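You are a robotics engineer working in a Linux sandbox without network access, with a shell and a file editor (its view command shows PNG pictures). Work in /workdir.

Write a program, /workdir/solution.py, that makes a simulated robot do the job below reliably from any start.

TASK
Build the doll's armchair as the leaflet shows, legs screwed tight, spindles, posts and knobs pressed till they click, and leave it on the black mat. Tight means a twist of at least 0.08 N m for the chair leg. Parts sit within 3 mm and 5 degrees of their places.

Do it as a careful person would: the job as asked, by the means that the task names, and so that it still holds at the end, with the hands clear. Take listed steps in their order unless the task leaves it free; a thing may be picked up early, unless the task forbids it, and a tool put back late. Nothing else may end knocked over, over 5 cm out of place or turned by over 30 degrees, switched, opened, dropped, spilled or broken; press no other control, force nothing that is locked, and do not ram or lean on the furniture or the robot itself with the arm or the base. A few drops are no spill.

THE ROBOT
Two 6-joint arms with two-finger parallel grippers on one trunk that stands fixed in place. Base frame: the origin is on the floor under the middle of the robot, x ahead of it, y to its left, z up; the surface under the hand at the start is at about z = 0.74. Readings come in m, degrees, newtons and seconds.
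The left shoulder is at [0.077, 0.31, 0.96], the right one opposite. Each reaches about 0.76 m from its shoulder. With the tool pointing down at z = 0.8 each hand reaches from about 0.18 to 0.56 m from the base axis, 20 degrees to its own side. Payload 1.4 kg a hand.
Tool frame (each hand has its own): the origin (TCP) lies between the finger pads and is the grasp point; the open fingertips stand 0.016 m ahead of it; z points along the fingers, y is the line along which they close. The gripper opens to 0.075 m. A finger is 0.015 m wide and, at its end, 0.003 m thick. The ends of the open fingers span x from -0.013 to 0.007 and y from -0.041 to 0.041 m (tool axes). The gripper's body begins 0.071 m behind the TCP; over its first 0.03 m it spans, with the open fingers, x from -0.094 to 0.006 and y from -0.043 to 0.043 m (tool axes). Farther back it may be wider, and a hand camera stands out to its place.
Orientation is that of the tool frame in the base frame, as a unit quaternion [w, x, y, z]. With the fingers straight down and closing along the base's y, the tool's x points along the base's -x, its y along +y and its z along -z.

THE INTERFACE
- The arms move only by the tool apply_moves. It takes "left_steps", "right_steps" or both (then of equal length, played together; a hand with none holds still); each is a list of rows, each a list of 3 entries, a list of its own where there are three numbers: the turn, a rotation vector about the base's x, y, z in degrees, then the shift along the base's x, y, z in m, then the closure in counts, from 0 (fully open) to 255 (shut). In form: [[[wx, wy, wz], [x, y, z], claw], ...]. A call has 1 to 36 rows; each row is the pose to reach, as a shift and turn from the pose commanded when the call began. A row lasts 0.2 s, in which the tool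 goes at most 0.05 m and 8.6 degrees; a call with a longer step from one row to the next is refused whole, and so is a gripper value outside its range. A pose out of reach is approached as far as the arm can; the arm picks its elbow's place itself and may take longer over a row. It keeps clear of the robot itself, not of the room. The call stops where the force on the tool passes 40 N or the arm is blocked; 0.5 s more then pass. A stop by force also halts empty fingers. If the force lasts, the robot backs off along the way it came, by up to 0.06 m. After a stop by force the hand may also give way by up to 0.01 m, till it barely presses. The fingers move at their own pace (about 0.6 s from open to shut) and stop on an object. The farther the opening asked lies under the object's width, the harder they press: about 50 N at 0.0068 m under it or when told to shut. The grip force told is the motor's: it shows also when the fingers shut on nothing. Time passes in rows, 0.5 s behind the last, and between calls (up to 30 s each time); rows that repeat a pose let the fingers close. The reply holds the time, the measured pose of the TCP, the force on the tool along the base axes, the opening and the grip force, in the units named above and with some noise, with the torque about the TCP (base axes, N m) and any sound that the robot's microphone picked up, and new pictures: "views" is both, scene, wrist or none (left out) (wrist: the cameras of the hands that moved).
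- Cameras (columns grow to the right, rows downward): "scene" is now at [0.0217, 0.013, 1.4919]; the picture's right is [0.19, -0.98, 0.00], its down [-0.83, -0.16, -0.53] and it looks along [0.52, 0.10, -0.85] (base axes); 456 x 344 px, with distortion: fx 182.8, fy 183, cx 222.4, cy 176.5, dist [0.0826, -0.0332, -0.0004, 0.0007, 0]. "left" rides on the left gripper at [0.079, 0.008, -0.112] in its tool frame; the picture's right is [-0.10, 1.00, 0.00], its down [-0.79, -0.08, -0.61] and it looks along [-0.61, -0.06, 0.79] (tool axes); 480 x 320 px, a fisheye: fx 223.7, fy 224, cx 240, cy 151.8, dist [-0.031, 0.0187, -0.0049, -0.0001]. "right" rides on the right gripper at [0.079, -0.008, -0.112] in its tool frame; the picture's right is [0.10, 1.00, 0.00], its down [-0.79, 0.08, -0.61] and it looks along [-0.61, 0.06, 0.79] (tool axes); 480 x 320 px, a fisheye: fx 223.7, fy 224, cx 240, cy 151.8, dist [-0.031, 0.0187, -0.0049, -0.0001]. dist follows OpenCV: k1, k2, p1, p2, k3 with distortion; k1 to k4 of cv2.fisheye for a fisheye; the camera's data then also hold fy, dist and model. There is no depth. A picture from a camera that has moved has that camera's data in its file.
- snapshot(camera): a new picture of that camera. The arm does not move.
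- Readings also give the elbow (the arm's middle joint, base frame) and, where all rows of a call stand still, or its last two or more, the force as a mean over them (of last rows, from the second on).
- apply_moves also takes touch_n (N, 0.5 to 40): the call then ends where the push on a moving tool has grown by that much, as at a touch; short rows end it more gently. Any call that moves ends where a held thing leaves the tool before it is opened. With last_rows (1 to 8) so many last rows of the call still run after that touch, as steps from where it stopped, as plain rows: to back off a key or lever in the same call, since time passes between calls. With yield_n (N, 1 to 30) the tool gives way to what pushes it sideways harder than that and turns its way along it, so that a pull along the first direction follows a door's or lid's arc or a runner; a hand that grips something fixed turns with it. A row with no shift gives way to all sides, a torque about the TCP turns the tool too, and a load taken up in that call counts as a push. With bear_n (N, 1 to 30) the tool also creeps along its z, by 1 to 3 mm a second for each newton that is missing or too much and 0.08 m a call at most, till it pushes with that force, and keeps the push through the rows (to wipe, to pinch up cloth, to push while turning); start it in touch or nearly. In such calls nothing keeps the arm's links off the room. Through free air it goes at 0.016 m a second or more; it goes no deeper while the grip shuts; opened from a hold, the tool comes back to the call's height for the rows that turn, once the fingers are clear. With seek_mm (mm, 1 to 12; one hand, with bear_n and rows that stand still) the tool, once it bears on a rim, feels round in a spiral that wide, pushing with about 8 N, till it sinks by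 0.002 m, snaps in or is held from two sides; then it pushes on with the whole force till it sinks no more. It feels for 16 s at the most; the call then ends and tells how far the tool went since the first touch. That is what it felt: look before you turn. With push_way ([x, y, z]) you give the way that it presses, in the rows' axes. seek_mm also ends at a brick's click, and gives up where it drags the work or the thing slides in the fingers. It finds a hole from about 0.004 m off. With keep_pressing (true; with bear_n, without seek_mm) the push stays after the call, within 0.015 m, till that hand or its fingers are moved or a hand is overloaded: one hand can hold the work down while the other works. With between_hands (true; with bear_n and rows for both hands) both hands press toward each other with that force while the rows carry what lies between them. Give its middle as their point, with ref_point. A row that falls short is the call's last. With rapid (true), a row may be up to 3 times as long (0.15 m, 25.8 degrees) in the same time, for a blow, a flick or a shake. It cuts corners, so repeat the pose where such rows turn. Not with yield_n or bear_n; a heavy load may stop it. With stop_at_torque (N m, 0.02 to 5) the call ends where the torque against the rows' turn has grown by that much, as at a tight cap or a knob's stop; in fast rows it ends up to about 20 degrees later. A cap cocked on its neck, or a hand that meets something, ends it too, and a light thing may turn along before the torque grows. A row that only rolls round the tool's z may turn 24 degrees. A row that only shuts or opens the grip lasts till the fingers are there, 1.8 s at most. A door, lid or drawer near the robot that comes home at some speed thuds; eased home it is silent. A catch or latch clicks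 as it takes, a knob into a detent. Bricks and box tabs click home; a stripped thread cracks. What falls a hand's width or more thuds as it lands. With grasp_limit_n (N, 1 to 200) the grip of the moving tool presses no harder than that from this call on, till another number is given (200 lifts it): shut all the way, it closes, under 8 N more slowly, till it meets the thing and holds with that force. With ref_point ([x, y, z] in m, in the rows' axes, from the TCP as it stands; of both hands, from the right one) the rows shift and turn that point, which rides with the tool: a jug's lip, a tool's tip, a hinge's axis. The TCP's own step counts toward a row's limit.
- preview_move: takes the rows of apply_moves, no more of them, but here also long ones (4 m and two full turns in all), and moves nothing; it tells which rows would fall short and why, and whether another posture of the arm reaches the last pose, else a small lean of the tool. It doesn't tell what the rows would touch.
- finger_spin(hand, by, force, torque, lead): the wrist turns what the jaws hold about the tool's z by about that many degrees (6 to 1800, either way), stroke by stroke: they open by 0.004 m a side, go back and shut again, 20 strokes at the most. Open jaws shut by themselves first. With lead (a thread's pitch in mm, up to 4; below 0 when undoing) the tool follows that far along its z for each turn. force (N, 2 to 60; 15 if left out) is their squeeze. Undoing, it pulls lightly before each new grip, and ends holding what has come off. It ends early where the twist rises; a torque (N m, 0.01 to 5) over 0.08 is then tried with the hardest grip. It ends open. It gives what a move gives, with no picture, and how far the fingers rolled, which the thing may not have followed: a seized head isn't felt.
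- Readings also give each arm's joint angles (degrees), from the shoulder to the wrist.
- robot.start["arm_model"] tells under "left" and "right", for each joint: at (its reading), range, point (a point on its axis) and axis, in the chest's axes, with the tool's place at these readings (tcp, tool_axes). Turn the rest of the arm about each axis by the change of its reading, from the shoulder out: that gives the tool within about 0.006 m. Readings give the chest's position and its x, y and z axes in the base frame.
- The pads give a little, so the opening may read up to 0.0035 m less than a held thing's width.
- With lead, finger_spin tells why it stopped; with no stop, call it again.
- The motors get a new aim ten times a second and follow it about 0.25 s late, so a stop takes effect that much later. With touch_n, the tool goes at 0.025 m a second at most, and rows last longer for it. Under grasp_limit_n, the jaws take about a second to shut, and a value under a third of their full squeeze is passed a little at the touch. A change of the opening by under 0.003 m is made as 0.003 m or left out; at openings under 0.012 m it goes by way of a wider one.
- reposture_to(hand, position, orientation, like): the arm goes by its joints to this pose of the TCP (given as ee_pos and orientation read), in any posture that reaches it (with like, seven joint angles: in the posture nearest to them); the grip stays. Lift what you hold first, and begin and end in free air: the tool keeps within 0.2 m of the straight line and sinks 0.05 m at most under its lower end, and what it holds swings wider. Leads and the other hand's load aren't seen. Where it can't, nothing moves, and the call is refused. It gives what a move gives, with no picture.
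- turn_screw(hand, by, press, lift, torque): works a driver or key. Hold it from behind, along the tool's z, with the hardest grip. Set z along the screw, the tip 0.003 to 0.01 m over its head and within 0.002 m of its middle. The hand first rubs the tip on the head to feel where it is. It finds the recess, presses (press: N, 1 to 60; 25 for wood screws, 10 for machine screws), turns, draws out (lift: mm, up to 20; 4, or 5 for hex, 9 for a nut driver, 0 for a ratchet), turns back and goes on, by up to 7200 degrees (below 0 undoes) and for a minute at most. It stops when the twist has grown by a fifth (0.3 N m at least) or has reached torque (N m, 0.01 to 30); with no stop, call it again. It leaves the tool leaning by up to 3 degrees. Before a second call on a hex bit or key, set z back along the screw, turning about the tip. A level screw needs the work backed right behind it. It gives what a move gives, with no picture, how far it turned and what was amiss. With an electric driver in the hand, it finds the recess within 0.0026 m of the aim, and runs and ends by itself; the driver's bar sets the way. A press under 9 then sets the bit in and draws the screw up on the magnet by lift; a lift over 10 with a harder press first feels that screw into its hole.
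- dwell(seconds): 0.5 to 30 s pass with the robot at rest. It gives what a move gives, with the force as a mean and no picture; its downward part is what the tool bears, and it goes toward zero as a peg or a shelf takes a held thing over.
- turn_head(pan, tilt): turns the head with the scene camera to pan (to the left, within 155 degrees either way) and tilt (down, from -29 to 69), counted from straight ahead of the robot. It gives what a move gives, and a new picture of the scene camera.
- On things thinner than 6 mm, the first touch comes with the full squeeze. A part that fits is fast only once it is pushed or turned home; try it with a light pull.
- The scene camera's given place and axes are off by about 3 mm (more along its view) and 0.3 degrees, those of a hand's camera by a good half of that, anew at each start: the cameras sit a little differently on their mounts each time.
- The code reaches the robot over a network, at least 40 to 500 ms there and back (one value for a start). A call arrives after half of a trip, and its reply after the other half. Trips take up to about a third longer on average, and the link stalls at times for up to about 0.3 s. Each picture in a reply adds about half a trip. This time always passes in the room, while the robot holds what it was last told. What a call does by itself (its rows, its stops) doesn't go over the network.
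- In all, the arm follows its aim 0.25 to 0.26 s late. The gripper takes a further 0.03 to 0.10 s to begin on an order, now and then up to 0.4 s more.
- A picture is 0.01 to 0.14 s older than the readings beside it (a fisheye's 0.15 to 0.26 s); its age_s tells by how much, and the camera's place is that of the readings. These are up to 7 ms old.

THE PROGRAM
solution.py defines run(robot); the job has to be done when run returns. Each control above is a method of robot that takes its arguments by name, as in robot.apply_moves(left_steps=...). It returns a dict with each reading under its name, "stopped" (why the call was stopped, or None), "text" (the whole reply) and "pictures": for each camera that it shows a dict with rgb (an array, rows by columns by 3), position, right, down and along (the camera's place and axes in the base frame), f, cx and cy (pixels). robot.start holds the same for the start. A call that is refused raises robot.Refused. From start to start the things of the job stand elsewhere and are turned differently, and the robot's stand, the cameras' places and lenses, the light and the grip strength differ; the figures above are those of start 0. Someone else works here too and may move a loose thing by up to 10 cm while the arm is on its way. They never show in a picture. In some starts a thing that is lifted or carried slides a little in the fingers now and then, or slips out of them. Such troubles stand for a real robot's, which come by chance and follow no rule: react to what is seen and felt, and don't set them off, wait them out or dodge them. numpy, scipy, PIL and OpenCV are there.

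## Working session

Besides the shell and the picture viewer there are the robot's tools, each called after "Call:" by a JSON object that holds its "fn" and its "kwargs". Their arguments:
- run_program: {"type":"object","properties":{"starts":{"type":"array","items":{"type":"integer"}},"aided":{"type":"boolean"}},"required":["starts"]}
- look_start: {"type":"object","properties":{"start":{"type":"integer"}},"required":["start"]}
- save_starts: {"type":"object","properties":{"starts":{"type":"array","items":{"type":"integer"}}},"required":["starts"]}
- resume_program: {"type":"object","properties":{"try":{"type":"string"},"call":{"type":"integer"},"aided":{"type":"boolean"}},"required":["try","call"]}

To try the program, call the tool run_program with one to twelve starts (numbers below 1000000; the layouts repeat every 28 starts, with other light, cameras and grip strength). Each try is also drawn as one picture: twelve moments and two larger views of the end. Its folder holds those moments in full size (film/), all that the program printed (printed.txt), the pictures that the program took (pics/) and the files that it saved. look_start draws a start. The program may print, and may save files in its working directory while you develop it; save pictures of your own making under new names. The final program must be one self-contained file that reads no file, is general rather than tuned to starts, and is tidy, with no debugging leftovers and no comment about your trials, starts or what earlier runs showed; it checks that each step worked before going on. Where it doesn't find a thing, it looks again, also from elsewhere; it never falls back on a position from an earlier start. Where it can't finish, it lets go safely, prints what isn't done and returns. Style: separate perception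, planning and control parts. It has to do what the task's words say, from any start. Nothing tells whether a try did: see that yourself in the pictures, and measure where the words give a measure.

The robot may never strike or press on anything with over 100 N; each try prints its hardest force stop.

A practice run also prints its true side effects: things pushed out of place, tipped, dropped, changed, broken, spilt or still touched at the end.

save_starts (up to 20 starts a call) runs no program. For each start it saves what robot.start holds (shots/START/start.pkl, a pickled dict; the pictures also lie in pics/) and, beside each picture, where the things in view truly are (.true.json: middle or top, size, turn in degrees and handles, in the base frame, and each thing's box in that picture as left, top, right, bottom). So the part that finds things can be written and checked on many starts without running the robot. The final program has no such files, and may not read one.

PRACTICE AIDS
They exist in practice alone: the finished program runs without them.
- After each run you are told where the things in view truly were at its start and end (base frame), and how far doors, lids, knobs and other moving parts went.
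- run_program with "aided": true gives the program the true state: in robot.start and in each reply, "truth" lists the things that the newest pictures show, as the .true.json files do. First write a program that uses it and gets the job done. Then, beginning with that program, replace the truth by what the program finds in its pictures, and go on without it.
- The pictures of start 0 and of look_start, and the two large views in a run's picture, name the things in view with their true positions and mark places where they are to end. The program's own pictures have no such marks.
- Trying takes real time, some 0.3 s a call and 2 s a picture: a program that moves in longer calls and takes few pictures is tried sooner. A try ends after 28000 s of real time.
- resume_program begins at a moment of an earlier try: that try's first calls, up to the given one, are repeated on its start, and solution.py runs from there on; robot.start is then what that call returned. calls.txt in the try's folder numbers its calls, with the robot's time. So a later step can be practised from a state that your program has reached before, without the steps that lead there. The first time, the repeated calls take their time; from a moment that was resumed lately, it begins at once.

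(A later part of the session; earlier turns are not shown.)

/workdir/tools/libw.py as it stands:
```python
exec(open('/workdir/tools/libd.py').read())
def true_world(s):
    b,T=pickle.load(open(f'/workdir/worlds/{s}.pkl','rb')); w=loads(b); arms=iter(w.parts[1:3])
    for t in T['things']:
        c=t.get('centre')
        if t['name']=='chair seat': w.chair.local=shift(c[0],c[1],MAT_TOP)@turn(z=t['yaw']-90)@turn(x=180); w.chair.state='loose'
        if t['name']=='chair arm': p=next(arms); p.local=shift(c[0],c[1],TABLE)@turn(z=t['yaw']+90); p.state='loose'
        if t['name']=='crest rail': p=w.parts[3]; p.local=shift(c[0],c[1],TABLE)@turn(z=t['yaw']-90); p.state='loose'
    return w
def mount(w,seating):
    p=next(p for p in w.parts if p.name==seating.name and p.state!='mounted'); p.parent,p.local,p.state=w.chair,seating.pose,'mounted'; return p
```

```bash
cd /workdir && cat src/h3_fitting.py; cat exp.py; cat tools/dbg.py
```

```text
# ======================================================================================
# Control: fitting parts, screwing legs and turning the chair over.
# ======================================================================================

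DOWN = vec(0, 0, -1)
STROKE_OPENING = 0.040
THREAD_PITCH = 0.001
THREAD_LENGTH = 0.003
SURELY_FREE = 1020
CHAIR_WEIGHT = 3.3
CLICKING = ("spindle", "tall post", "short post", "knob")
PRESS_STRIDE = 0.015
HARDEST_PUSH = 33


class Fitter(Skills):
    def tool_for(self, part, home, height):
        """The pose of the tool with which a held part is so high above its home, which is given in the chair's axes."""
        return self.chair.T @ home @ shift(z=height) @ inverse(part.local)

    def height_of(self, part, home):
        return carry(inverse(self.chair.T @ home) @ part.T, part.pins)[:, 2].max()

    def home_of(self, part, seating):
        """The pose of a part when it is home. It keeps the way that it faces as far as its symmetry allows."""
        facing, step = heading((inverse(self.chair.T @ seating.pose) @ part.T)[:3, 0]), SYMMETRY[part.name]
        return seating.pose @ turn(z=step * round(facing / step) if step else facing)

    def watch(self, part):
        """Bring a held part and the chair up to date."""
        self.look(self.eyes(part.parent, part.position), part, self.chair)

    def present(self, part, move, seating):
        """Hold a part just above the place where it meets the chair, in sight of the other hand's camera."""
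        hand, home, mouth = move.hand, inverse(self.chair.T) @ move.target.pose, seating.mouths[0]
        tools = [self.tool_for(part, home, height) for height in (mouth + 0.02, mouth / 2, 0)]
        self.make_way(hand, tools)
        self.travel(hand, tools[0])
        self.post_watcher(hand, origin(move.target.pose @ shift(z=seating.mouths[:2].mean())), tools)
        part.doubt = widen(part.doubt, 3 * part.drift())
        self.watch(part)
        if leeway(hand.joints_for(np.array([self.tool_for(part, home, height) for height in (mouth, 0)]))).min() < 1:
            raise Stuck(f"the {part.name} cannot be fitted in this grip")
        self.rig.clicked, part.pressed = False, 0
        self.glide(hand, self.tool_for(part, home, mouth + 0.02), self.tool_for(part, home, mouth + 0.005))

    def scrub(self, part, home, mouth):
        """Rub a part round in a widening spiral on the rim that it has landed on, pressing lightly."""
        hand, twist = part.parent, 1.2 * (len(part.pins) > 1)
        spiral = [turn(z=angle) @ shift(0.0006 + angle / 600000) @ turn(z=twist * math.sin(angle / 130) - angle)
                  for angle in range(0, 1081, 45)]
        self.rig.exert(hand, 2.5 * DOWN, part.position, later=True)
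        self.glide(hand, *[self.tool_for(part, home @ offset, mouth - 0.002) for offset in spiral],
                   self.tool_for(part, home, mouth - 0.005), step=0.002, free=False)
        self.rig.exert(hand, later=True)

    def engage(self, part, home, mouth):
        """Lower a part past a height at which it may catch. If it lands on the rim, scrub; if that fails, lift it and aim anew."""
        hand = part.parent
        for _ in range(5):
            if self.height_of(part, home) > mouth + 0.008:
                self.glide(hand, self.tool_for(part, home, mouth + 0.005), step=0.006, free=False)
            self.watch(part)
            if self.height_of(part, home) > mouth:
                self.rig.settle(hand, self.tool_for(part, home, mouth + 0.003), carry(part.local, part.pins), within=0.0007, tries=4)
            self.glide(hand, self.tool_for(part, home, mouth - 0.007), step=0.003, free=False)
            if self.height_of(part, home) > mouth - 0.003:
                self.scrub(part, home, mouth)
            if self.height_of(part, home) < mouth - 0.003:
                return
            self.glide(hand, self.tool_for(part, home, mouth + 0.004), step=0.004, free=False)
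            part.doubt = widen(part.doubt, 2 * part.drift())
        raise Stuck(f"the {part.name} does not find its place")

    def press(self, part, home):
        """Push harder and harder, until the part has clicked or, if it is one that does not click, is down."""
        hand, clicks, stopped = part.parent, part.name in CLICKING, None
        aims = [self.rig.aim_for(hand, force * DOWN, part.middle) for force in ((8, 20, 32) if clicks else (8,))]
        self.make_way(hand, aims)
        step = min(4, 8 * PRESS_STRIDE / gap(hand.T, aims[0])[0])
        for force in np.arange(step, 45 if clicks else 9, step):
            if stopped or length(hand.force) > HARDEST_PUSH or (self.rig.clicked if clicks else self.height_of(part, home) < 0.0007):
                break
            stopped = self.rig.exert(hand, force * DOWN, part.middle, rows=5)
        part.pressed += length(hand.force) > 0.8 * HARDEST_PUSH
        self.check(hand, self.rig.exert(hand, rows=6))
        part.done = clicks and self.rig.clicked

    def insert(self, part, seating):
        """Take a held part down to its home from wherever it is on the way there, and let go of it."""
        hand, home = part.parent, self.home_of(part, seating)
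        for mouth in seating.mouths:
            if self.height_of(part, home) > mouth - 0.003:
                self.engage(part, home, mouth)
        self.glide(hand, self.tool_for(part, home, 0.001 if part.name == "leg" else -0.001), step=0.004, free=False)
        if part.name != "leg":
            self.press(part, home)
        if part.name in CLICKING and not part.done:
            part.doubt = widen(part.doubt, 3 * part.drift())
            self.watch(part)
            if self.height_of(part, home) > seating.mouths[0] - 0.003:
                raise Stuck(f"the {part.name} is not in its hole")
        self.release(part, FINGER_GAP if part.name == "leg" else RELEASE_GAP, self.chair)
        part.local = home
        self.withdraw(hand)
        if part.name != "leg" and not part.done:
            self.verify(part, home, hand)

    def verify(self, part, home, hand):
        """Make sure by sight that a part is home which has not clicked: it has no click, or it has twice taken the hardest push."""
        part.doubt = spread(tilt=2, yaw=1, xy=0.0007, z=0.003)
        self.look(self.eyes(hand, part.position), part, self.chair)
        distance, angle = gap(part.local, home)
        if part.name in CLICKING and part.pressed < 2 or distance > 0.002 or angle > 3:
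            raise Stuck(f"the {part.name} is not home")
        part.local, part.done = home, True

    def screw(self, leg, seating):
        """Turn a leg stroke by stroke, until it is so tight that it drags the seat round while it is pressed down."""
        def follow_thread():
            leg.local = seating.pose @ shift(z=max(THREAD_LENGTH - THREAD_PITCH * leg.turned / 360, 0))

        def tools(*angles):
            follow_thread()
            return [pose(leg.position, facing) @ turn(z=first - angle) @ grip.pose for angle in angles]

        def arc(start, end, free=False):
            self.glide(hand, *tools(*np.linspace(start, end, int(abs(end - start) / 10) + 2)[1:]), step=0.022, free=free)

        def drags_seat(angle):
            """Go on with a stroke in small steps. Gives the angle reached, and whether the seat has come along."""
            self.look([hand.side], self.chair)
            before = heading(self.chair.T[:3, 0])
            while angle < span - 6:
                step = min(12, span - angle)
                arc(angle, angle + step)
                angle, leg.turned = angle + step, leg.turned + step
                self.chair.local = turn_about(leg.position, DOWN * step / 3) @ self.chair.local
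                self.chair.doubt = widen(self.chair.doubt, seen_from(inverse(leg.local), spread(yaw=5)))
                self.look([hand.side], self.chair)
                if wrap(before - heading(self.chair.T[:3, 0])) > 4:
                    return angle, True
            return angle, False

        follow_thread()
        (hand, grip, first, span), facing = plan_strokes(self.world, leg), leg.T[:3, :3]
        self.make_way(hand, tools(*np.linspace(0, span, 5)))
        self.rig.set_opening(hand, STROKE_OPENING, later=True)
        entry = Space(self.world, hand, STROKE_OPENING).withdrawal(*tools(span / 2))
        if entry is None:
            raise Stuck("no way to a leg")
        entry = inverse(*tools(span / 2)) @ entry
        self.travel(hand, tools(span / 2)[0] @ entry)
        self.look([hand.side], leg, self.chair)
        self.glide(hand, tools(span / 2)[0] @ entry, *tools(*np.linspace(span / 2, 0, 10)), step=0.014)
        while leg.turned < 2 * SURELY_FREE:
            self.look([hand.side], self.chair)
            self.rig.settle(hand, *tools(0), within=0.0012, tries=3)
            angle = min(span, max(SURELY_FREE - leg.turned, 0))
            leg.turned += angle
            self.rig.shut(hand, later=True)
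            self.rig.exert(hand, DOWN * (2 if angle == span else 5), leg.position, later=True)
            arc(0, angle)
            self.check_grip(hand, grip, leg)
            if angle < span:
                angle, leg.done = drags_seat(angle)
            self.rig.exert(hand, later=True)
            self.rig.set_opening(hand, STROKE_OPENING, later=not leg.done)
            if leg.done:
                return self.withdraw(hand)
            arc(angle, 0, free=True)
        raise Stuck("a leg does not get tight")

    def tumble(self, turnover, landing):
        """Take the chair, carry it along a path with its weight borne, and land it."""
        hand, grip, path = turnover.hand, turnover.grip, turnover.path

        def bear(*poses, step=0.012):
            tools = np.array(poses) @ inverse(self.chair.local)
            if leeway(hand.rough_joints(tools)).min() < 1:
                tools = np.array(poses) @ grip.pose
            self.glide(hand, *tools, step=step, free=False)

        self.make_way(hand, path[::3] @ grip.pose)
        self.take(hand, grip, self.chair)
        self.rig.exert(hand, -CHAIR_WEIGHT * DOWN, carry(self.chair.T, CHAIR_MIDDLE), rows=4, later=True)
        for poses in ([shift(z=HOVER) @ self.chair.T], path[1:5], path[5:9], [*path[9:-1], shift(z=HOVER) @ landing]):
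            bear(*poses)
            self.chair.doubt = widen(self.chair.doubt, 2 * self.chair.drift())
            pictures = self.rig.pictures(hand.side, "scene")
            if self.world.track(pictures, [self.chair]):
                self.world.find_between_pads(self.chair, pictures, (0, 15, -15), (0, 0.012, -0.012, 0.024, -0.024))
        bear(shift(z=-0.002) @ landing, step=0.004)
        self.rig.exert(hand, rows=3)

    def carry_by_leg(self, turnover):
        """Move the chair, or lay it on its side. It lands first right under the leg that is held, so that nothing twists that leg loose."""
        hand, end = turnover.hand, turnover.path[-1]
        held, axis = origin(end @ turnover.grip.pose), end[:3, 2]
        self.tumble(turnover, turn_about(held, 1.5 * axis * np.sign(np.cross(axis, origin(end) - held)[2])) @ end)
        self.leave(self.chair, end)
        self.withdraw(hand)
        self.chair.doubt = self.chair.doubt_on_bench(tilt=2, yaw=3, xy=0.004, z=0.001)
        self.look([hand.side, "scene"], self.chair)

    def stand_up(self, turnover):
        """Stand the chair on two feet, and let it down on the others with the lower finger."""
        hand, end, side = turnover.hand, turnover.path[-1], lying_side(self.chair)
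        self.tumble(turnover, end)
        self.leave(self.chair, end, (FORK_OPENING - turnover.grip.width) / 2)
        self.chair.local, way = lowering(self.chair.T, hand.T, side, turnover.tipped)
        self.glide(hand, *way, step=0.006, free=False)
        self.chair.doubt = self.chair.doubt_on_bench(tilt=0.3, yaw=3, xy=0.005, z=0.001)
        self.withdraw(hand)
        self.look([hand.side, "scene"], self.chair)
def note(*a): say('##', *a)
def wrap_method(cls, name, before=None, after=None):
    f = getattr(cls, name)
    def g(self, *a, **k):
        if before: before(self, *a, **k)
        r = f(self, *a, **k)
        if after: after(self, r, *a, **k)
        return r
    setattr(cls, name, g)
def where(p): return f"{p.name} {p.state} {p.middle.round(3)} x{heading(p.T[:3,0]):.0f} z{p.T[:3,2].round(2)}"
def rel(s, part, home):
    R = inverse(s.chair.T @ home) @ part.T
    return f"{part.name} pins {mm(carry(R, part.pins)).tolist()} tilt {rotvec_of(R[:3,:3]).round(1)} F {part.parent.force.round(1) if part.state=='held' else ''} click {s.rig.clicked}"
CUR = {}
def after_glide(s, r, hand, *poses, **k):
    status(s, hand, poses[-1])
    if CUR and hand.held is CUR['part']: say('  rel', rel(CUR['s'], CUR['part'], CUR['home']))
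def after_exert(s, r, hand, force=None, *a, later=False, **k):
    if CUR and hand.held is CUR['part'] and not later: note('  push', None if force is None else -force[2], rel(CUR['s'], CUR['part'], CUR['home']), r or '')
wrap_method(Rig, 'glide', after=after_glide)
wrap_method(Rig, 'exert', after=after_exert)
wrap_method(Rig, 'settle', after=lambda s, r, hand, T, *a, **k: say('  settle', r, rel(CUR['s'], CUR['part'], CUR['home']) if CUR and hand.held is CUR['part'] else mm(origin(hand.T) - origin(T))))
wrap_method(Fitter, 'insert', before=lambda s, part, x: CUR.update(s=s, part=part, home=s.home_of(part, x)), after=lambda *a: CUR.clear())
wrap_method(Fitter, 'engage', after=lambda s, r, part, home, mouth: note(' engaged', mm(mouth), rel(s, part, home)))
wrap_method(Fitter, 'scrub', before=lambda s, part, home, mouth: note('  landed', mm(mouth), rel(s, part, home)), after=lambda s, r, part, home, mouth: note('  scrubbed', rel(s, part, home)))
wrap_method(Fitter, 'screw', after=lambda s, r, leg, x: note(' screwed', leg.turned, where(s.chair)))
wrap_method(Skills, 'take', after=lambda s, r, hand, grip, part, *a: note(' took', hand.side, '' if grip.square else 'askew', where(part), 'lean %.0f' % angle_between(hand.T[:3, 2], DOWN), 'w', mm(hand.width)))
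wrap_method(Skills, 'put_down', after=lambda s, r, part, place: note(' put down', where(part)))
wrap_method(Finder, 'inspect', after=lambda s, r, part, guess: note(' inspect', carry(guess, part.shapes[0].centre).round(3), r, where(part) if r else part.name))
wrap_method(Job, 'recover', before=lambda s, t: (note('TROUBLE', t, ' < '.join(f.name for f in traceback.extract_tb(t.__traceback__)[::-1] if f.name != 'g')), CUR.clear()))
wrap_method(Job, 'mount', after=lambda s, r, x: checkpoint(s, '## mounted ' + x.name))
for _n in ('carry_by_leg', 'stand_up'):
    wrap_method(Fitter, _n, before=lambda s, t, _n=_n: note(_n, t.hand.side, 'tipped', t.tipped, 'to', tw(t.path[-1])), after=lambda s, r, t: (note(' chair', tw(s.chair.T)), checkpoint(JOB[0], 'turned')))
def after_identify(w, r, part, view, guesses):
    say('identify', '%.2f' % r, where(part)); os.makedirs('look', exist_ok=True)
    cv2.imwrite(f"look/{DBG['n']:04d}_{part.name}.jpg", overlay(Outline(view, w.assembly(part), w.scene(view))))
wrap_method(World, 'identify', after=after_identify)
JOB = []
def run(robot):
    DBG['robot'] = robot
    job = None
    try:
        if robot.start['time_s'] > 0:
            DBG['n'], old = loads(base64.b64decode(STATE))
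            job = revive(old); JOB.append(job)
        else:
            job = Job(Rig(robot, World(robot.start))); JOB.append(job)
            job.get_ready(); checkpoint(job, '## ready')
        body(job)
    except Exception:
        note('FAILED', traceback.format_exc())
    try:
        job.clear_away(); note('undone', job.left_undone())
    except Exception:
        note('FAILED', traceback.format_exc())
    pickle.dump(DBG['log'], open('log.pkl', 'wb')); note('END cpu %.0f' % time.process_time())
def revive(old): return Job(old.rig)
class TooLong(Exception): pass
_c2 = Rig.call
def call2(self, control, **kw):
    if DBG['t'] > LIMIT[0]: LIMIT[0] = 1e9; raise TooLong()
    return _c2(self, control, **kw)
Rig.call = call2; LIMIT = [3300]
def body(job):
    try: job.assemble()
    except Stuck as t: note('GIVING UP', t); CUR.clear()

# ---------------------------------------------------------------- development hooks
import pickle, time, io, base64, os, sys, traceback
np.set_printoptions(precision=4, suppress=True, linewidth=220)
DBG = dict(n=0, t0=time.time(), log=[], looks=0, t=0.0)
def mm(v, d=1): return (np.asarray(v) * 1e3).round(d)
def tw(T): t = twist_of(T); return f"r{np.degrees(t[:3]).round(2)} t{mm(t[3:])}"
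def say(*a): print(f"[{DBG['n']} {DBG['t']:.0f}s w{time.time()-DBG['t0']:.0f}]", *a, flush=True)
STANDARD = ('time_s', 'left_', 'right_', 'chest', 'head pan', 'left joints', 'right joints')
_call = Rig.call
def call(self, control, **kw):
    DBG['n'] += 1
    r = _call(self, control, **kw)
    DBG['t'] = r.get('time_s', DBG['t']); DBG['reply'] = r
    extra = [l for l in r['text'].split('\n') if l and not l.startswith(STANDARD + ('stops so far',)) and control != 'snapshot']
    if extra: say(control, ' | '.join(extra))
    if control != 'snapshot':
        DBG['log'].append((DBG['n'], control, kw, {k: v for k, v in r.items() if k not in ('pictures', 'text')},
            {h.side: (s.aim.copy(), h.q.copy(), s.load(h.q), s.sure) for h, s in self.servos.items()}))
    return r
Rig.call = call
def overlay(o, sc=2):
    v = o.view; im = (255 * (v.rgb[..., ::-1] / 255.) ** 0.75).astype(np.uint8)
    im = cv2.resize(im, None, fx=sc, fy=sc, interpolation=cv2.INTER_CUBIC)
    if len(o.pixels):
        m, e = o.edges(2); good = np.minimum(2 * m * (np.abs(e) < 1), 1).max(1)
        for u, g in zip(o.pixels, good):
            c = tuple(np.round((u + .5) * sc - .5).astype(int)); cv2.circle(im, c, 1, (0, 255, 255) if g > 0.5 else (255, 0, 255), -1)
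    return np.ascontiguousarray(im[::-1, ::-1]) if v.fisheye else im[:640, :]
class _P(pickle.Pickler):
    def persistent_id(s, o):
        if isinstance(o, list) and id(o) in _SH: return ('shapes', _SH[id(o)])
        if isinstance(o, type) and globals().get(o.__name__) is o and o.__module__ == Frame.__module__: return ('class', o.__name__)
        if o is DBG.get('robot') and o is not None: return ('robot', '')
class _U(pickle.Unpickler):
    def persistent_load(s, p): return _SHN[p[1]] if p[0] == 'shapes' else globals()[p[1]] if p[0] == 'class' else DBG.get('robot')
_SHN = dict(SHAPES, MAT=MAT, BENCH=BENCH, BORDER=BENCH_BORDER, LEAFLET=LEAFLET, PEDESTAL=PEDESTAL, F1=FINGERS[1], F2=FINGERS[-1], HOUSING=HOUSING, CAMERA=CAMERA, **{f'L{i}': l[2] for i, l in enumerate(LINKS)})
_SH = {id(v): k for k, v in _SHN.items()}
def dumps(o): f = io.BytesIO(); _P(f).dump(o); return f.getvalue()
def loads(b): return _U(io.BytesIO(b)).load()
def checkpoint(o, label):
    os.makedirs('ck', exist_ok=True); open(f"ck/{DBG['n']:04d}.pkl", 'wb').write(dumps((DBG['n'], o))); say('CHECKPOINT', label)
_track = World.track; _match = World.match
def match(self, views, hands, subjects):
    fr = hands + subjects; before = [f.local for f in fr]
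    outs = _match(self, views, hands, subjects); DBG['outs'] = outs
    say('look', ' '.join('%.2f/%d' % o.support() for o in outs), *[f"| {getattr(f,'name',None) or f.side[0]} {'%.2f' % share_found(outs, self.assembly(f)) if f in subjects else ''} {tw(inverse(b)@f.local)}" for f, b in zip(fr, before)])
    return outs
def track(self, pictures, subjects=(), *a, **k):
    os.makedirs('look', exist_ok=True); name = f"look/{DBG['n']:04d}"
    open(name + '.pkl', 'wb').write(dumps((self, pictures, subjects)))
    r = _track(self, pictures, subjects, *a, **k)
    if 'outs' in DBG: cv2.imwrite(name + '.jpg', np.hstack([overlay(o) for o in DBG['outs']]))
    return r
World.track = track; World.match = match
def status(rig, h, T=None):
    s = rig.servos[h]
    say(h.side, origin(h.T).round(4), 'q', h.q.round(0), 'lag', (s.aim - h.q - s.load(h.q)).round(1), 'F', h.force.round(1), 'M', h.torque, 'w', mm(h.width), '' if T is None else f"miss {mm(origin(h.T)-origin(T))} {rotvec_of(h.T[:3,:3]@T[:3,:3].T).round(1)}")
def develop(robot, fresh, body):
    DBG['robot'] = robot
    try:
        if STATE:
            DBG['n'], o = loads(base64.b64decode(STATE))
        else:
            o = fresh(robot)
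        body(o)
    except Exception:
        traceback.print_exc(file=sys.stdout)
    finally:
        pickle.dump(DBG['log'], open('log.pkl', 'wb')); say('END')
```

```bash
cd /workdir && sleep 200; cat /tmp/d4.txt /tmp/d6.txt; sed -n 1,215p src/f_grasping.py
```

```text
target r[0. 0. 0.] t[ 53.   0. 134.] local r[ 103.99 -103.99  -37.92] t[35.3  0.  -6. ] grip r[ 103.99 -103.99  -37.92] t[35.3  0.  -6. ]
The chair is built and stands on the mat.
start 4: robot 1233s calls 592 pics 167 cpu 137 takes 23 true mounted 16 yaw -30 [-0.011  0.001]
target r[0. 0. 0.] t[ 53.   0. 134.] local r[ 98.08 -98.02 -44.79] t[13.   0.  10.9] grip r[ 98.08 -98.02 -44.79] t[13.   0.  10.9]
The chair is built and stands on the mat.
start 6: robot 1086s calls 536 pics 159 cpu 96 takes 19 true mounted 16 yaw -45 [-0.    -0.001]


# ======================================================================================
# Planning: how to hold each part, where to set it down for a new grip, and where to look from.
# ======================================================================================

BACK_OFF = 0.048
LIFT = 0.035
FINGER_GAP = 0.009
RELEASE_GAP = 0.005
REGRIP_COST = 3.0
AWKWARD = 1.0
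GOOD_ENOUGH = 0.25


class Grip(NamedTuple):
    """The tool's pose on a part. A grip that is not square to the part serves only to move it to a better place."""
    pose: np.ndarray
    width: float
    cost: float
    square: bool = True


class Site(NamedTuple):
    """Where a part is taken or left: its pose, how far it must rise to be free, and the fingers' gap to it."""
    pose: np.ndarray
    lift: float
    gap: float = FINGER_GAP
    cost: float = 0.0


class Move(NamedTuple):
    """One carry. The poses are the part's, turned about its axis to suit the grip."""
    hand: Hand
    grip: Grip
    source: Site
    target: Site
    last: bool


def grip_on(point, width, cost, lean, bearing=0, pad=(-2, 0, 4)):
    """The tool, leaning from a part's -z towards a bearing, with a point of its pads at a point of the part."""
    return Grip(tool_pose(millimetres(point), bearing, lean) @ pose(-millimetres(pad)), width / 1000, cost)


def rod_grips(name, *holds):
    """Grips round a turned part. A hold is a height, a cost and some leans; the steep leans are for a part that lies."""
    shape, grips = SHAPES[name][0], []
    for height, cost, leans in holds:
        radius = 1000 * shape.radius_at(height / 1000)
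        for lean in leans:
            pad = (-1, 0, 18 - radius if abs(lean) >= 60 else 4)
            grips.append(grip_on((0, 0, height), 2 * radius, cost + (abs(lean - 10) / 50) ** 2, lean, pad=pad))
    housing = Thing("housing", HOUSING, np.eye(4))
    return [grip for grip in grips if housing.clearance(carry(inverse(grip.pose), shape.probes[:, :3])).min() > 0.008]


def board_grips(points, width, bearings, leans):
    """Grips across a board, with the fingertips just above its underside."""
    return [grip_on((x, y, 2.5 + 16 * math.cos(math.radians(lean)) + 5 * math.sin(math.radians(abs(lean)))), width,
                    cost + (abs(lean - 10) / 50) ** 2, lean, bearing, pad=(0, 0, 0))
            for x, y, cost in points for lean in leans for bearing in bearings]


GRIPS = {"leg": rod_grips("leg", (56, 0, (0, 15, 30, 45, 60, 90, -90))),
         "spindle": rod_grips("spindle", (118, 0, (-20, 10, 20, 30, 40, 50, 60)), (60, 0.3, (70, 90, -90))),
         "tall post": rod_grips("tall post", (132, 0, (-20, 10, 20, 30, 40, 50, 60)), (85, 0.3, (70, 90, -90))),
         "short post": rod_grips("short post", (64, 0, (-20, 10, 20, 30, 40, 50, 60)), (38, 0.3, (70, 90, -90))),
         "arm": board_grips([(-8, 0, 0), (-28, 0, 1), (22, 0, 1), (-48, 0, 2), (48, 0, 2)], 28, (0, 180), (-20, 0, 20, 30, 37, 43, 49)),
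         "crest": board_grips([(0, 0, 0)] + mirrored([(0, 30, 1), (0, 62, 2)]), 20, (90,), (-20, 0, 20, 30, 40, 49, 60)),
         "knob": [grip_on((0, 0, 9.5), 19, ((abs(lean) - 50) / 50) ** 2, lean, pad=(-1, 0, 8.5))
                  for lean in (30, 45, 60, 75, 90, 105, 120, -60, -75, -90, -105)]}
SPINS = {name: turns(2, np.arange(0, 360, SYMMETRY[name] or 15)) for name in SHAPES}


def strain(hand, q):
    """How awkward a posture is; infinite if the arm cannot take it. Postures in which there has just been trouble count as awkward."""
    free = leeway(q)
    awkward = 3 / np.maximum(free, 1) + 0.15 * (q[..., 5] / 90) ** 2 + 0.3 * (q[..., 4] / 70) ** 2
    for shunned in hand.shunned:
        awkward += np.exp(-((q - shunned) ** 2).sum(-1) / 15 ** 2)
    return np.where(free > 2, awkward, np.inf)


def tightness(room):
    return np.where(room > 0.001, 0.004 / np.maximum(room, 0.001), np.inf)


def stations(tools, lift):
    """For tool poses at a site: those, the poses backed off along the fingers, and the lifted ones."""
    return np.array([tools, tools @ shift(z=-BACK_OFF / 2), tools @ shift(z=-BACK_OFF), shift(z=lift / 2) @ tools, shift(z=lift) @ tools])


def posture_cost(hand, q):
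    """What the postures at the stations of a site cost. At the site itself, the joints need room for corrections."""
    return strain(hand, q).max(0) + (5 / leeway(q[0]).clip(1)) ** 2


def rough_cost(hand, tools, lift):
    """About what it costs to take or leave a part with these tool poses if nothing is in the way."""
    lowest = carry(tools, millimetres([(98, 0, -100), (-94, 0, -63), (0, 43, -63), (0, -43, -63), (0, 0, 14)]))[..., 2].min(-1)
    cost = np.full(len(tools), np.inf)
    on = lowest > TABLE
    cost[on] = posture_cost(hand, hand.rough_joints(stations(tools[on], lift)[::2])) + tightness(0.03)
    return cost


def best_hold(world, part, hand, grip, site):
    """The cost of holding a part like this at a site, and the site with the turn of the part and the gap that suit best."""
    poses = site.pose @ SPINS[part.name]
    poses, best = poses[np.isfinite(rough_cost(hand, poses @ grip.pose, site.lift))], (np.inf, site)
    tools = stations(poses @ grip.pose, site.lift)
    rough = posture_cost(hand, hand.joints_for(tools)) + tightness(0.03) if len(poses) else []
    for gap, extra in ((site.gap, 0), (0.45 * site.gap, 1.0)):
        if len(poses) and best[0] > rough.min() + extra:
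            space = Space(world, hand, grip.width + 2 * gap, world.assembly(part), others=[], bare=True)
            room = space.clearance_at(tools.reshape(-1, 4, 4)).reshape(tools.shape[:2]).min(0)
            cost = rough + extra + tightness(room) - tightness(0.03)
            best = min(best, (cost.min(), site._replace(pose=poses[cost.argmin()], gap=gap)), key=lambda hold: hold[0])
    return best


def resting_places(world, part):
    """Free places on the bench where a part may be set down, in all its turns: the handiest ones, and some near where it is."""
    shape, sites = part.shapes[0], []
    things = [thing for thing in world.surroundings() if thing not in (part, world.mat, world.bench, world.border)]
    spots = vec([(x, y, TABLE + 0.01) for x in np.arange(0.255, 0.6, 0.035) for y in np.arange(-0.42, 0.43, 0.035)])
    off_mat = np.abs(carry(inverse(world.station.T), spots)[:, :2]).max(1) - MAT_SIDE / 2
    spots = spots[world.on_bench(spots, max(shape.radius + 0.02, 0.06)) & (np.abs(off_mat) > min(shape.radius, 0.02))]
    room = np.min([np.linalg.norm(spots[:, None, :2] - carry(thing.T, thing.probes[:, :3])[:, :2], axis=-1).min(1)
                   for thing in things], axis=0) - shape.radius
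    costs = 0.02 / np.maximum(room + 0.03, 0.001) + np.abs(spots[:, 0] - 0.35) + np.abs(np.abs(spots[:, 1]) - 0.15)
    for i in np.union1d(np.argsort(costs)[:28], np.argsort(costs + 10 * np.linalg.norm(spots - part.middle, axis=1))[:8]):
        for rest in RESTS[part.name][:3 if part.name in ("leg", "knob") else 1]:
            for yaw in np.arange(0, 360, 360 if upright_turning(part, rest) else 30):
                sites.append(Site(shift(*spots[i, :2], world.floor_at(spots[i])) @ turn(z=yaw) @ rest, LIFT, cost=costs[i]))
    room = clearance(carry_probes(np.array([site.pose for site in sites]), part.probes), things)
    return [site for site, free in zip(sites, room) if free > 0.018]


def askew_grips(world, hand, part):
    """The freest grips from above on a part that lies hemmed in, whichever way it points."""
    size, along = np.ptp(part.probes[:, :3], axis=0).max(), part.T[:3, :3] @ part.lengthwise
    points = [part.middle + share * size * along for share in ((-0.25, 0, 0.25) if size > 0.05 else (0,))]
    attitudes = list(itertools.product(range(-150, 151, 10), (-30, -20, -10, 0, 5, 10, 15, 20, 25, 35), (0, 10, -10)))
    tools = np.array([tool_pose(point, bearing, lean) @ turn(x=aslant) @ shift(-0.002) for point in points for bearing, lean, aslant in attitudes])
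    tips = millimetres(mirrored([(5, 18, 16), (-5, 18, 16)]))
    rise = world.floor_at(part.middle) + 0.0025 - carry(tools, tips)[..., 2].min(1)
    tools[:, :3, 3] += tools[:, :3, 2] * (rise / tools[:, 2, 2])[:, None]
    balls = carry_probes(inverse(tools) @ part.T, part.probes)
    widths = 2 * ((np.abs(balls[..., 1]) + balls[..., 3]) * (np.abs(balls[..., 0] + 0.004) < 0.013)).max(1)
    cost = np.where(widths < 0.048, rough_cost(hand, tools, LIFT) + 10 * np.abs(tools[:, 2, 1]), np.inf)
    tools, widths, cost = (values[np.isfinite(cost)] for values in (tools, widths, cost))
    if len(tools):
        space = Space(world, hand, np.median(widths) + FINGER_GAP, [part], others=[], bare=True)
        cost += tightness(space.clearance_at(stations(tools, LIFT)[::2].reshape(-1, 4, 4)).reshape(3, -1).min(0))
    return [Grip(inverse(part.T) @ tools[i], widths[i], 4.0, False) for i in np.argsort(cost)[:4] if np.isfinite(cost[i])]


class Holds:
    """What it costs to hold a part in each way at some sites, the first being where it is. Guesses are made exact as needed."""

    def __init__(self, world, part):
        self.world, self.part, held = world, part, part.state == "held"
        self.options = [(part.parent, part.grip._replace(pose=inverse(part.local), cost=0))] if held else []
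        self.options += [(hand, grip) for hand in world.hands for grip in GRIPS[part.name]]
        if part.state == "loose":
            self.options += [(hand, grip) for hand in world.hands for grip in askew_grips(world, hand, part)]
        self.sites, self.costs, self.exact = [], np.zeros((len(self.options), 0)), {}
        self.add([Site(part.T, LIFT)])
        if held:
            self.costs[0, 0], self.costs[1:, 0], self.exact[0, 0] = -1, np.inf, self.sites[0]

    def add(self, sites):
        """Take up more sites. Gives their numbers."""
        poses = np.array([site.pose for site in sites])[:, None] @ SPINS[self.part.name]
        guesses = [rough_cost(hand, (poses @ grip.pose).reshape(-1, 4, 4), sites[0].lift).reshape(len(sites), -1).min(1)
                   + grip.cost / 2 + GOOD_ENOUGH for hand, grip in self.options]
        self.sites, self.costs = self.sites + sites, np.hstack([self.costs, guesses])
        return np.arange(len(self.sites))[-len(sites):]

    def are_exact(self, *entries):
        """Whether the costs of these pairs of option and site are exact. If not, one more of them is made so."""
        for option, site in entries:
            if (option, site) not in self.exact:
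                cost, self.exact[option, site] = best_hold(self.world, self.part, *self.options[option], self.sites[site])
                self.costs[option, site] = cost + self.options[option][1].cost / 2
                return False
        return True

    def move(self, option, site, last):
        return Move(*self.options[option], self.exact[option, 0], self.exact[option, site], last)

    def direct(self, *sites):
        """The least cost of keeping one grip at these sites, and that option."""
        while True:
            total = self.costs[:, sites].sum(1)
            if not np.isfinite(total.min()) or self.are_exact(*[(total.argmin(), site) for site in sites]):
                return total.min(), total.argmin()

    def detour(self, places, target=None, limit=np.inf):
        """The best carry to a place from which a new grip leads on, to a target if one is given; None if that costs over a limit."""
        distances = [length(origin(place.pose) - self.part.position) for place in places]
        risks = np.outer([1 if grip.square else 20 for _, grip in self.options], distances)
        extra, places = vec([place.cost for place in places]), self.add(places)
        while True:
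            there = self.costs[:, :1] + self.costs[:, places] + risks
            onward = self.costs[:, places] + (0 if target is None else self.costs[:, [target]])
            total = there.min(0) + np.minimum(onward.min(0), 30 + extra) + extra
            best = total.argmin()
            first, second = there[:, best].argmin(), onward[:, best].argmin()
            if total[best] >= limit:
                return None
            if self.are_exact((first, 0), (second, target or 0), (first, places[best]), (second, places[best])):
                return self.move(first, places[best], False)
```

```bash
cd /workdir && export OMP_NUM_THREADS=1 && cp -r src bak/src_run18 && (timeout 400 python3 tools/mock.py 7 fast exp vision > /tmp/e7.txt 2>&1 &) ; timeout 500 python3 tools/mock.py 5 fast exp > /tmp/e5.txt 2>&1; grep -a "##" /tmp/e5.txt | grep -av "push\|engaged" | cut -c1-150 | tail -12; tail -2 /tmp/e5.txt | cut -c1-200; grep -a "##" /tmp/e7.txt | cut -c1-150 | tail -8
```

```text
[377 765s w68] ##  took left  arm held [0.295 0.216 0.747] x57 z[-0. -0.  1.] lean 37 w 27.7
[403 825s w69] CHECKPOINT ## mounted arm
[410 840s w70] ##  took left  arm held [0.36  0.351 0.747] x-0 z[ 0. -0.  1.] lean 30 w 27.7
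[435 888s w71] CHECKPOINT ## mounted arm
[442 903s w73] ##  took right  crest held [ 0.273 -0.333  0.753] x-33 z[0. 0. 1.] lean 30 w 19.7
[465 953s w74] CHECKPOINT ## mounted crest
[472 967s w76] ##  took left  knob held [0.395 0.246 0.749] x-70 z[ 0.34 -0.94  0.  ] lean 0 w 18.2
[495 1017s w77] CHECKPOINT ## mounted knob
[502 1032s w79] ##  took left  knob held [0.27  0.38  0.749] x-83 z[ 0.36 -0.93  0.  ] lean 30 w 17.7
[521 1076s w80] CHECKPOINT ## mounted knob
[528 1094s w80] ## undone []
[528 1094s w80] ## END cpu 80
[528 1094s w80] ## END cpu 80
start 5: robot 1094s calls 528 pics 161 cpu 80 takes 19 true mounted 16 yaw -75 [ 0.011 -0.001]
[4 7s w1] ## FAILED Traceback (most recent call last):
[6 10s w1] ## undone ['4 x leg', '3 x spindle', '2 x tall post', '2 x short post', '2 x arm', '1 x crest', '2 x knob', 'standing the chair on the mat'
[6 10s w1] ## END cpu 2
```

```bash
cd /workdir && cat src/h2_finding.py
```

```text
# ======================================================================================
# Control: searching for the workplace and for the parts.
# ======================================================================================

RECOGNISED = 0.66
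HEAD_POSES = [(0, 55), (-15, 62), (15, 48)]


class Finder(Skills):
    def scene_view(self):
        return self.world.view("scene", self.rig.pictures("scene")["scene"])

    def survey(self):
        """Find the workplace, how the cameras sit on the hands, and how far off the hands' readings are."""
        world, rig = self.world, self.rig
        for hand in world.hands:
            rig.sweep(hand, [hand.joints_for(parking(hand))], 0.04)
        heads = iter(HEAD_POSES)
        while not world.survey(rig.pictures("scene")["scene"]):
            pan, tilt = next(heads, (None, None))
            if pan is None:
                raise Stuck("the workplace is not found")
            rig.call("turn_head", pan=pan, tilt=tilt)
        self.spot_chair()
        middle = world.station.position
        for hand in world.hands:
            for opening in (FULL_OPENING, 0.025):
                rig.set_opening(hand, opening)
                world.calibrate(hand, rig.pictures(hand.side)[hand.side])
            side = hand.linkage.sign
            for T in (tool_pose((middle[0] - 0.1, middle[1] + 0.15 * side, 0.97), -15 * side, 15),
                      tool_pose((middle[0] - 0.08, middle[1] + 0.03 * side, 0.9), -30 * side, 25)):
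                self.travel(hand, T)
                self.look([hand.side])
            self.park(hand)

    def recognise(self, part, view, guesses):
        """Whether a view shows a part, and no other of the same wood, about one of these poses. If not, the old belief stays."""
        belief, least = (part.state, part.parent, part.local, part.doubt), RECOGNISED
        alike = {other.name: other for other in self.world.parts
                 if other.state == "unseen" and other.name != part.name and other.shapes[0].material == part.shapes[0].material}
        for other in alike.values() if guesses else []:
            part.state = "unseen"
            rivals = self.world.candidates(other, view, carry(guesses[0], part.shapes[0].centre), 0.03)[:1]
            least = max(least, self.world.identify(other, view, rivals) if rivals else 0)
            other.state = "unseen"
        if guesses and self.world.identify(part, view, guesses) > least:
            return True
        part.state, part.parent, part.local, part.doubt = belief
        return False

    def spot_chair(self):
        """Search for the chair without moving a hand. Tells whether it was found."""
        pictures = self.rig.pictures("scene", *[hand.side for hand in self.world.hands if hand.sees(self.chair.middle, 0.45)])
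        self.world.track(pictures)
        return self.world.locate_chair([self.world.view(name, picture) for name, picture in pictures.items()])

    def peer(self, point, distance, across=None, part=None):
        """Bring a free hand's camera to where it sees a point well. Gives that hand, or None."""
        for hand in sorted(self.world.hands, key=lambda hand: length(point - hand.linkage.foot)):
            T = None if hand.held else viewpoint(self.world, hand, point, None, distance, across, part)
            if T is not None:
                with contextlib.suppress(NoWay):
                    self.travel(hand, T)
                    return hand
        return None

    def close_view(self, point, distance, across=None, part=None):
        hand = self.peer(point, distance, across, part)
        if hand is None:
            return None
        pictures = self.rig.pictures(hand.side)
        self.world.track(pictures)
        return self.world.view(hand.side, pictures[hand.side])

    def inspect(self, part, guess):
        """Look closely at where a part seems to lie, until it is seen from its side. Tells whether it is there."""
        shape, seen = part.shapes[0], False
        for _ in range(3):
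            point = carry(guess, shape.centre)
            view = self.close_view(point, 0.13 + shape.radius, guess[:3, :3] @ part.lengthwise, part)
            if view is None or not self.recognise(part, view, self.world.candidates(part, view, point, 0.04)[:1]):
                break
            guess, seen = part.T, True
            if abs(unit(point - view.position) @ guess[:3, :3] @ part.lengthwise) < 0.55:
                break
        return seen

    def views_of_bench(self, part):
        """Ever more views to search for a part in: from the head, and then from the hands, until all of the bench is shown.

        The hands look first at what is hidden from the head, and near where the part was last or where its like lie.
        """
        alike = [other.position for other in self.world.parts if other.name == part.name and other.state == "loose"]
        near = part.middle if part.taken_from is not None else alike[0] if alike else self.world.station.position
        for hand in self.world.hands:
            if not hand.held:
                self.park(hand)
        view, spots = self.scene_view(), self.world.bench_spots()
        spots = spots[np.argsort(np.linalg.norm((spots - near)[:, :2], axis=1) + 0.35 * view.bares(spots - (0, 0, 0.005), self.world.scene(view)))]
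        yield view
        while len(spots):
            view, distances = self.close_view(spots[0], 0.22), np.linalg.norm(spots - spots[0], axis=1)
            if view is None:
                spots = spots[distances > 0.04]
                continue
            shown = view.bares(spots - (0, 0, 0.005), self.world.scene(view)) & (np.linalg.norm(spots - view.position, axis=1) < 0.38)
            spots = spots[~shown & (distances > 0.02)]
            yield view

    def search(self, part, views):
        """Inspect the places where some views seem to show a part. Tells whether it was found."""
        tried = []
        for view in views:
            for guess in self.world.candidates(part, view)[:3]:
                point = carry(guess, part.shapes[0].centre)
                if sum(length(point - other) < 0.015 for other in tried) < 2:
                    tried.append(point)
                    if self.inspect(part, guess):
                        return True
        return False

    def find(self, part):
        if not self.search(part, self.views_of_bench(part)):
            raise Stuck(f"the {part.name} is not found")

    def find_chair(self):
        """Search for the chair, and make sure from close by of how it lies."""
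        if self.spot_chair() or any(self.world.locate_chair([view]) for view in self.views_of_bench(self.chair)):
            self.peer(self.chair.middle, 0.26, part=self.chair)
            if self.spot_chair():
                return
        raise Stuck("the chair is not found")

    def find_loose_parts(self, thoroughly=False):
        """Look for the parts that have not been seen, and for those that have gone from where they lay."""
        for hand in self.world.hands:
            self.park(hand)
        view = self.scene_view()
        for part in sorted(self.world.parts[1:], key=lambda part: -np.ptp(part.shapes[0].probes[:, :3], axis=0).prod()):
            if part.state == "loose" and self.world.is_gone(part, view):
                part.state, part.taken_from = "unseen", part.T
            if part.state == "unseen" and not self.search(part, [view]) and (thoroughly or part.name != "knob"):
                self.search(part, self.views_of_bench(part))

    def find_in_hand(self, part):
        """Find how a part has slid and swung between the fingers."""
        hand = part.parent
        self.post_watcher(hand, part.middle, [])
        pictures = self.rig.pictures(*self.eyes(hand, part.middle))
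        self.world.find_between_pads(part, pictures, (0, 15, -15, 30, -30, 50, -50, 75, -75), (0, 0.01, -0.01))

    def is_in_place(self, part):
        """Whether a part that was missed in its rack or on the chair is there after all, seen from another side."""
        nearest = min(self.world.hands, key=lambda hand: length(hand.position - part.middle))
        hand = self.peer(part.middle, 0.2, part.middle - nearest.camera.position, part)
        parts = [part, self.chair] if part.state == "mounted" else [part]
        return hand is not None and part not in self.world.track(self.rig.pictures(hand.side), parts)

    def find_again(self, part):
        if part.state == "held":
            self.find_in_hand(part)
        elif part is self.chair:
            self.find_chair()
        elif not (self.inspect(part, part.T) if part.state == "loose" else part.state != "unseen" and self.is_in_place(part)):
            part.attach(None)
            part.state, part.turned, part.done, part.taken_from = "unseen", 0.0, False, part.T
            self.find(part)
```

```bash
cd /workdir && grep -a -A25 "FAILED" /tmp/e7.txt | cut -c1-160 | head -40
```

```text
[4 7s w1] ## FAILED Traceback (most recent call last):
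  File "<string>", line 48, in run
  File "/workdir/src/i_job.py", line 138, in get_ready
    self.finder.survey()
    ~~~~~~~~~~~~~~~~~~^^
  File "/workdir/src/h2_finding.py", line 26, in survey
    self.spot_chair()
    ~~~~~~~~~~~~~~~^^
  File "/workdir/src/h2_finding.py", line 57, in spot_chair
    self.world.track(pictures)
    ~~~~~~~~~~~~~~~~^^^^^^^^^^
  File "<string>", line 52, in track
  File "/workdir/src/d_world.py", line 244, in track
    outlines = self.match(views, hands, sought)
  File "<string>", line 46, in match
  File "/workdir/src/d_world.py", line 231, in match
    return fit(hands + subjects, [(view, matched, self.scene(view)) for view in views])
  File "/workdir/src/c_vision.py", line 224, in fit
    J = np.vstack([np.hstack([block @ root for block, root in zip(outline.jacobian(frames), roots)])
                   ~~~~~~~~~^^^^^^^^^^^^^^^^^^^^^^^^^^^^^^^^^^^^^^^^^^^^^^^^^^^^^^^^^^^^^^^^^^^^^^^^
    return _nx.concatenate(arrs, 1, dtype=dtype, casting=casting)
           ~~~~~~~~~~~~~~~^^^^^^^^^^^^^^^^^^^^^^^^^^^^^^^^^^^^^^^
ValueError: need at least one array to concatenate

[6 10s w1] ## undone ['4 x leg', '3 x spindle', '2 x tall post', '2 x short post', '2 x arm', '1 x crest', '2 x knob', 'standing the chair on the mat']
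```

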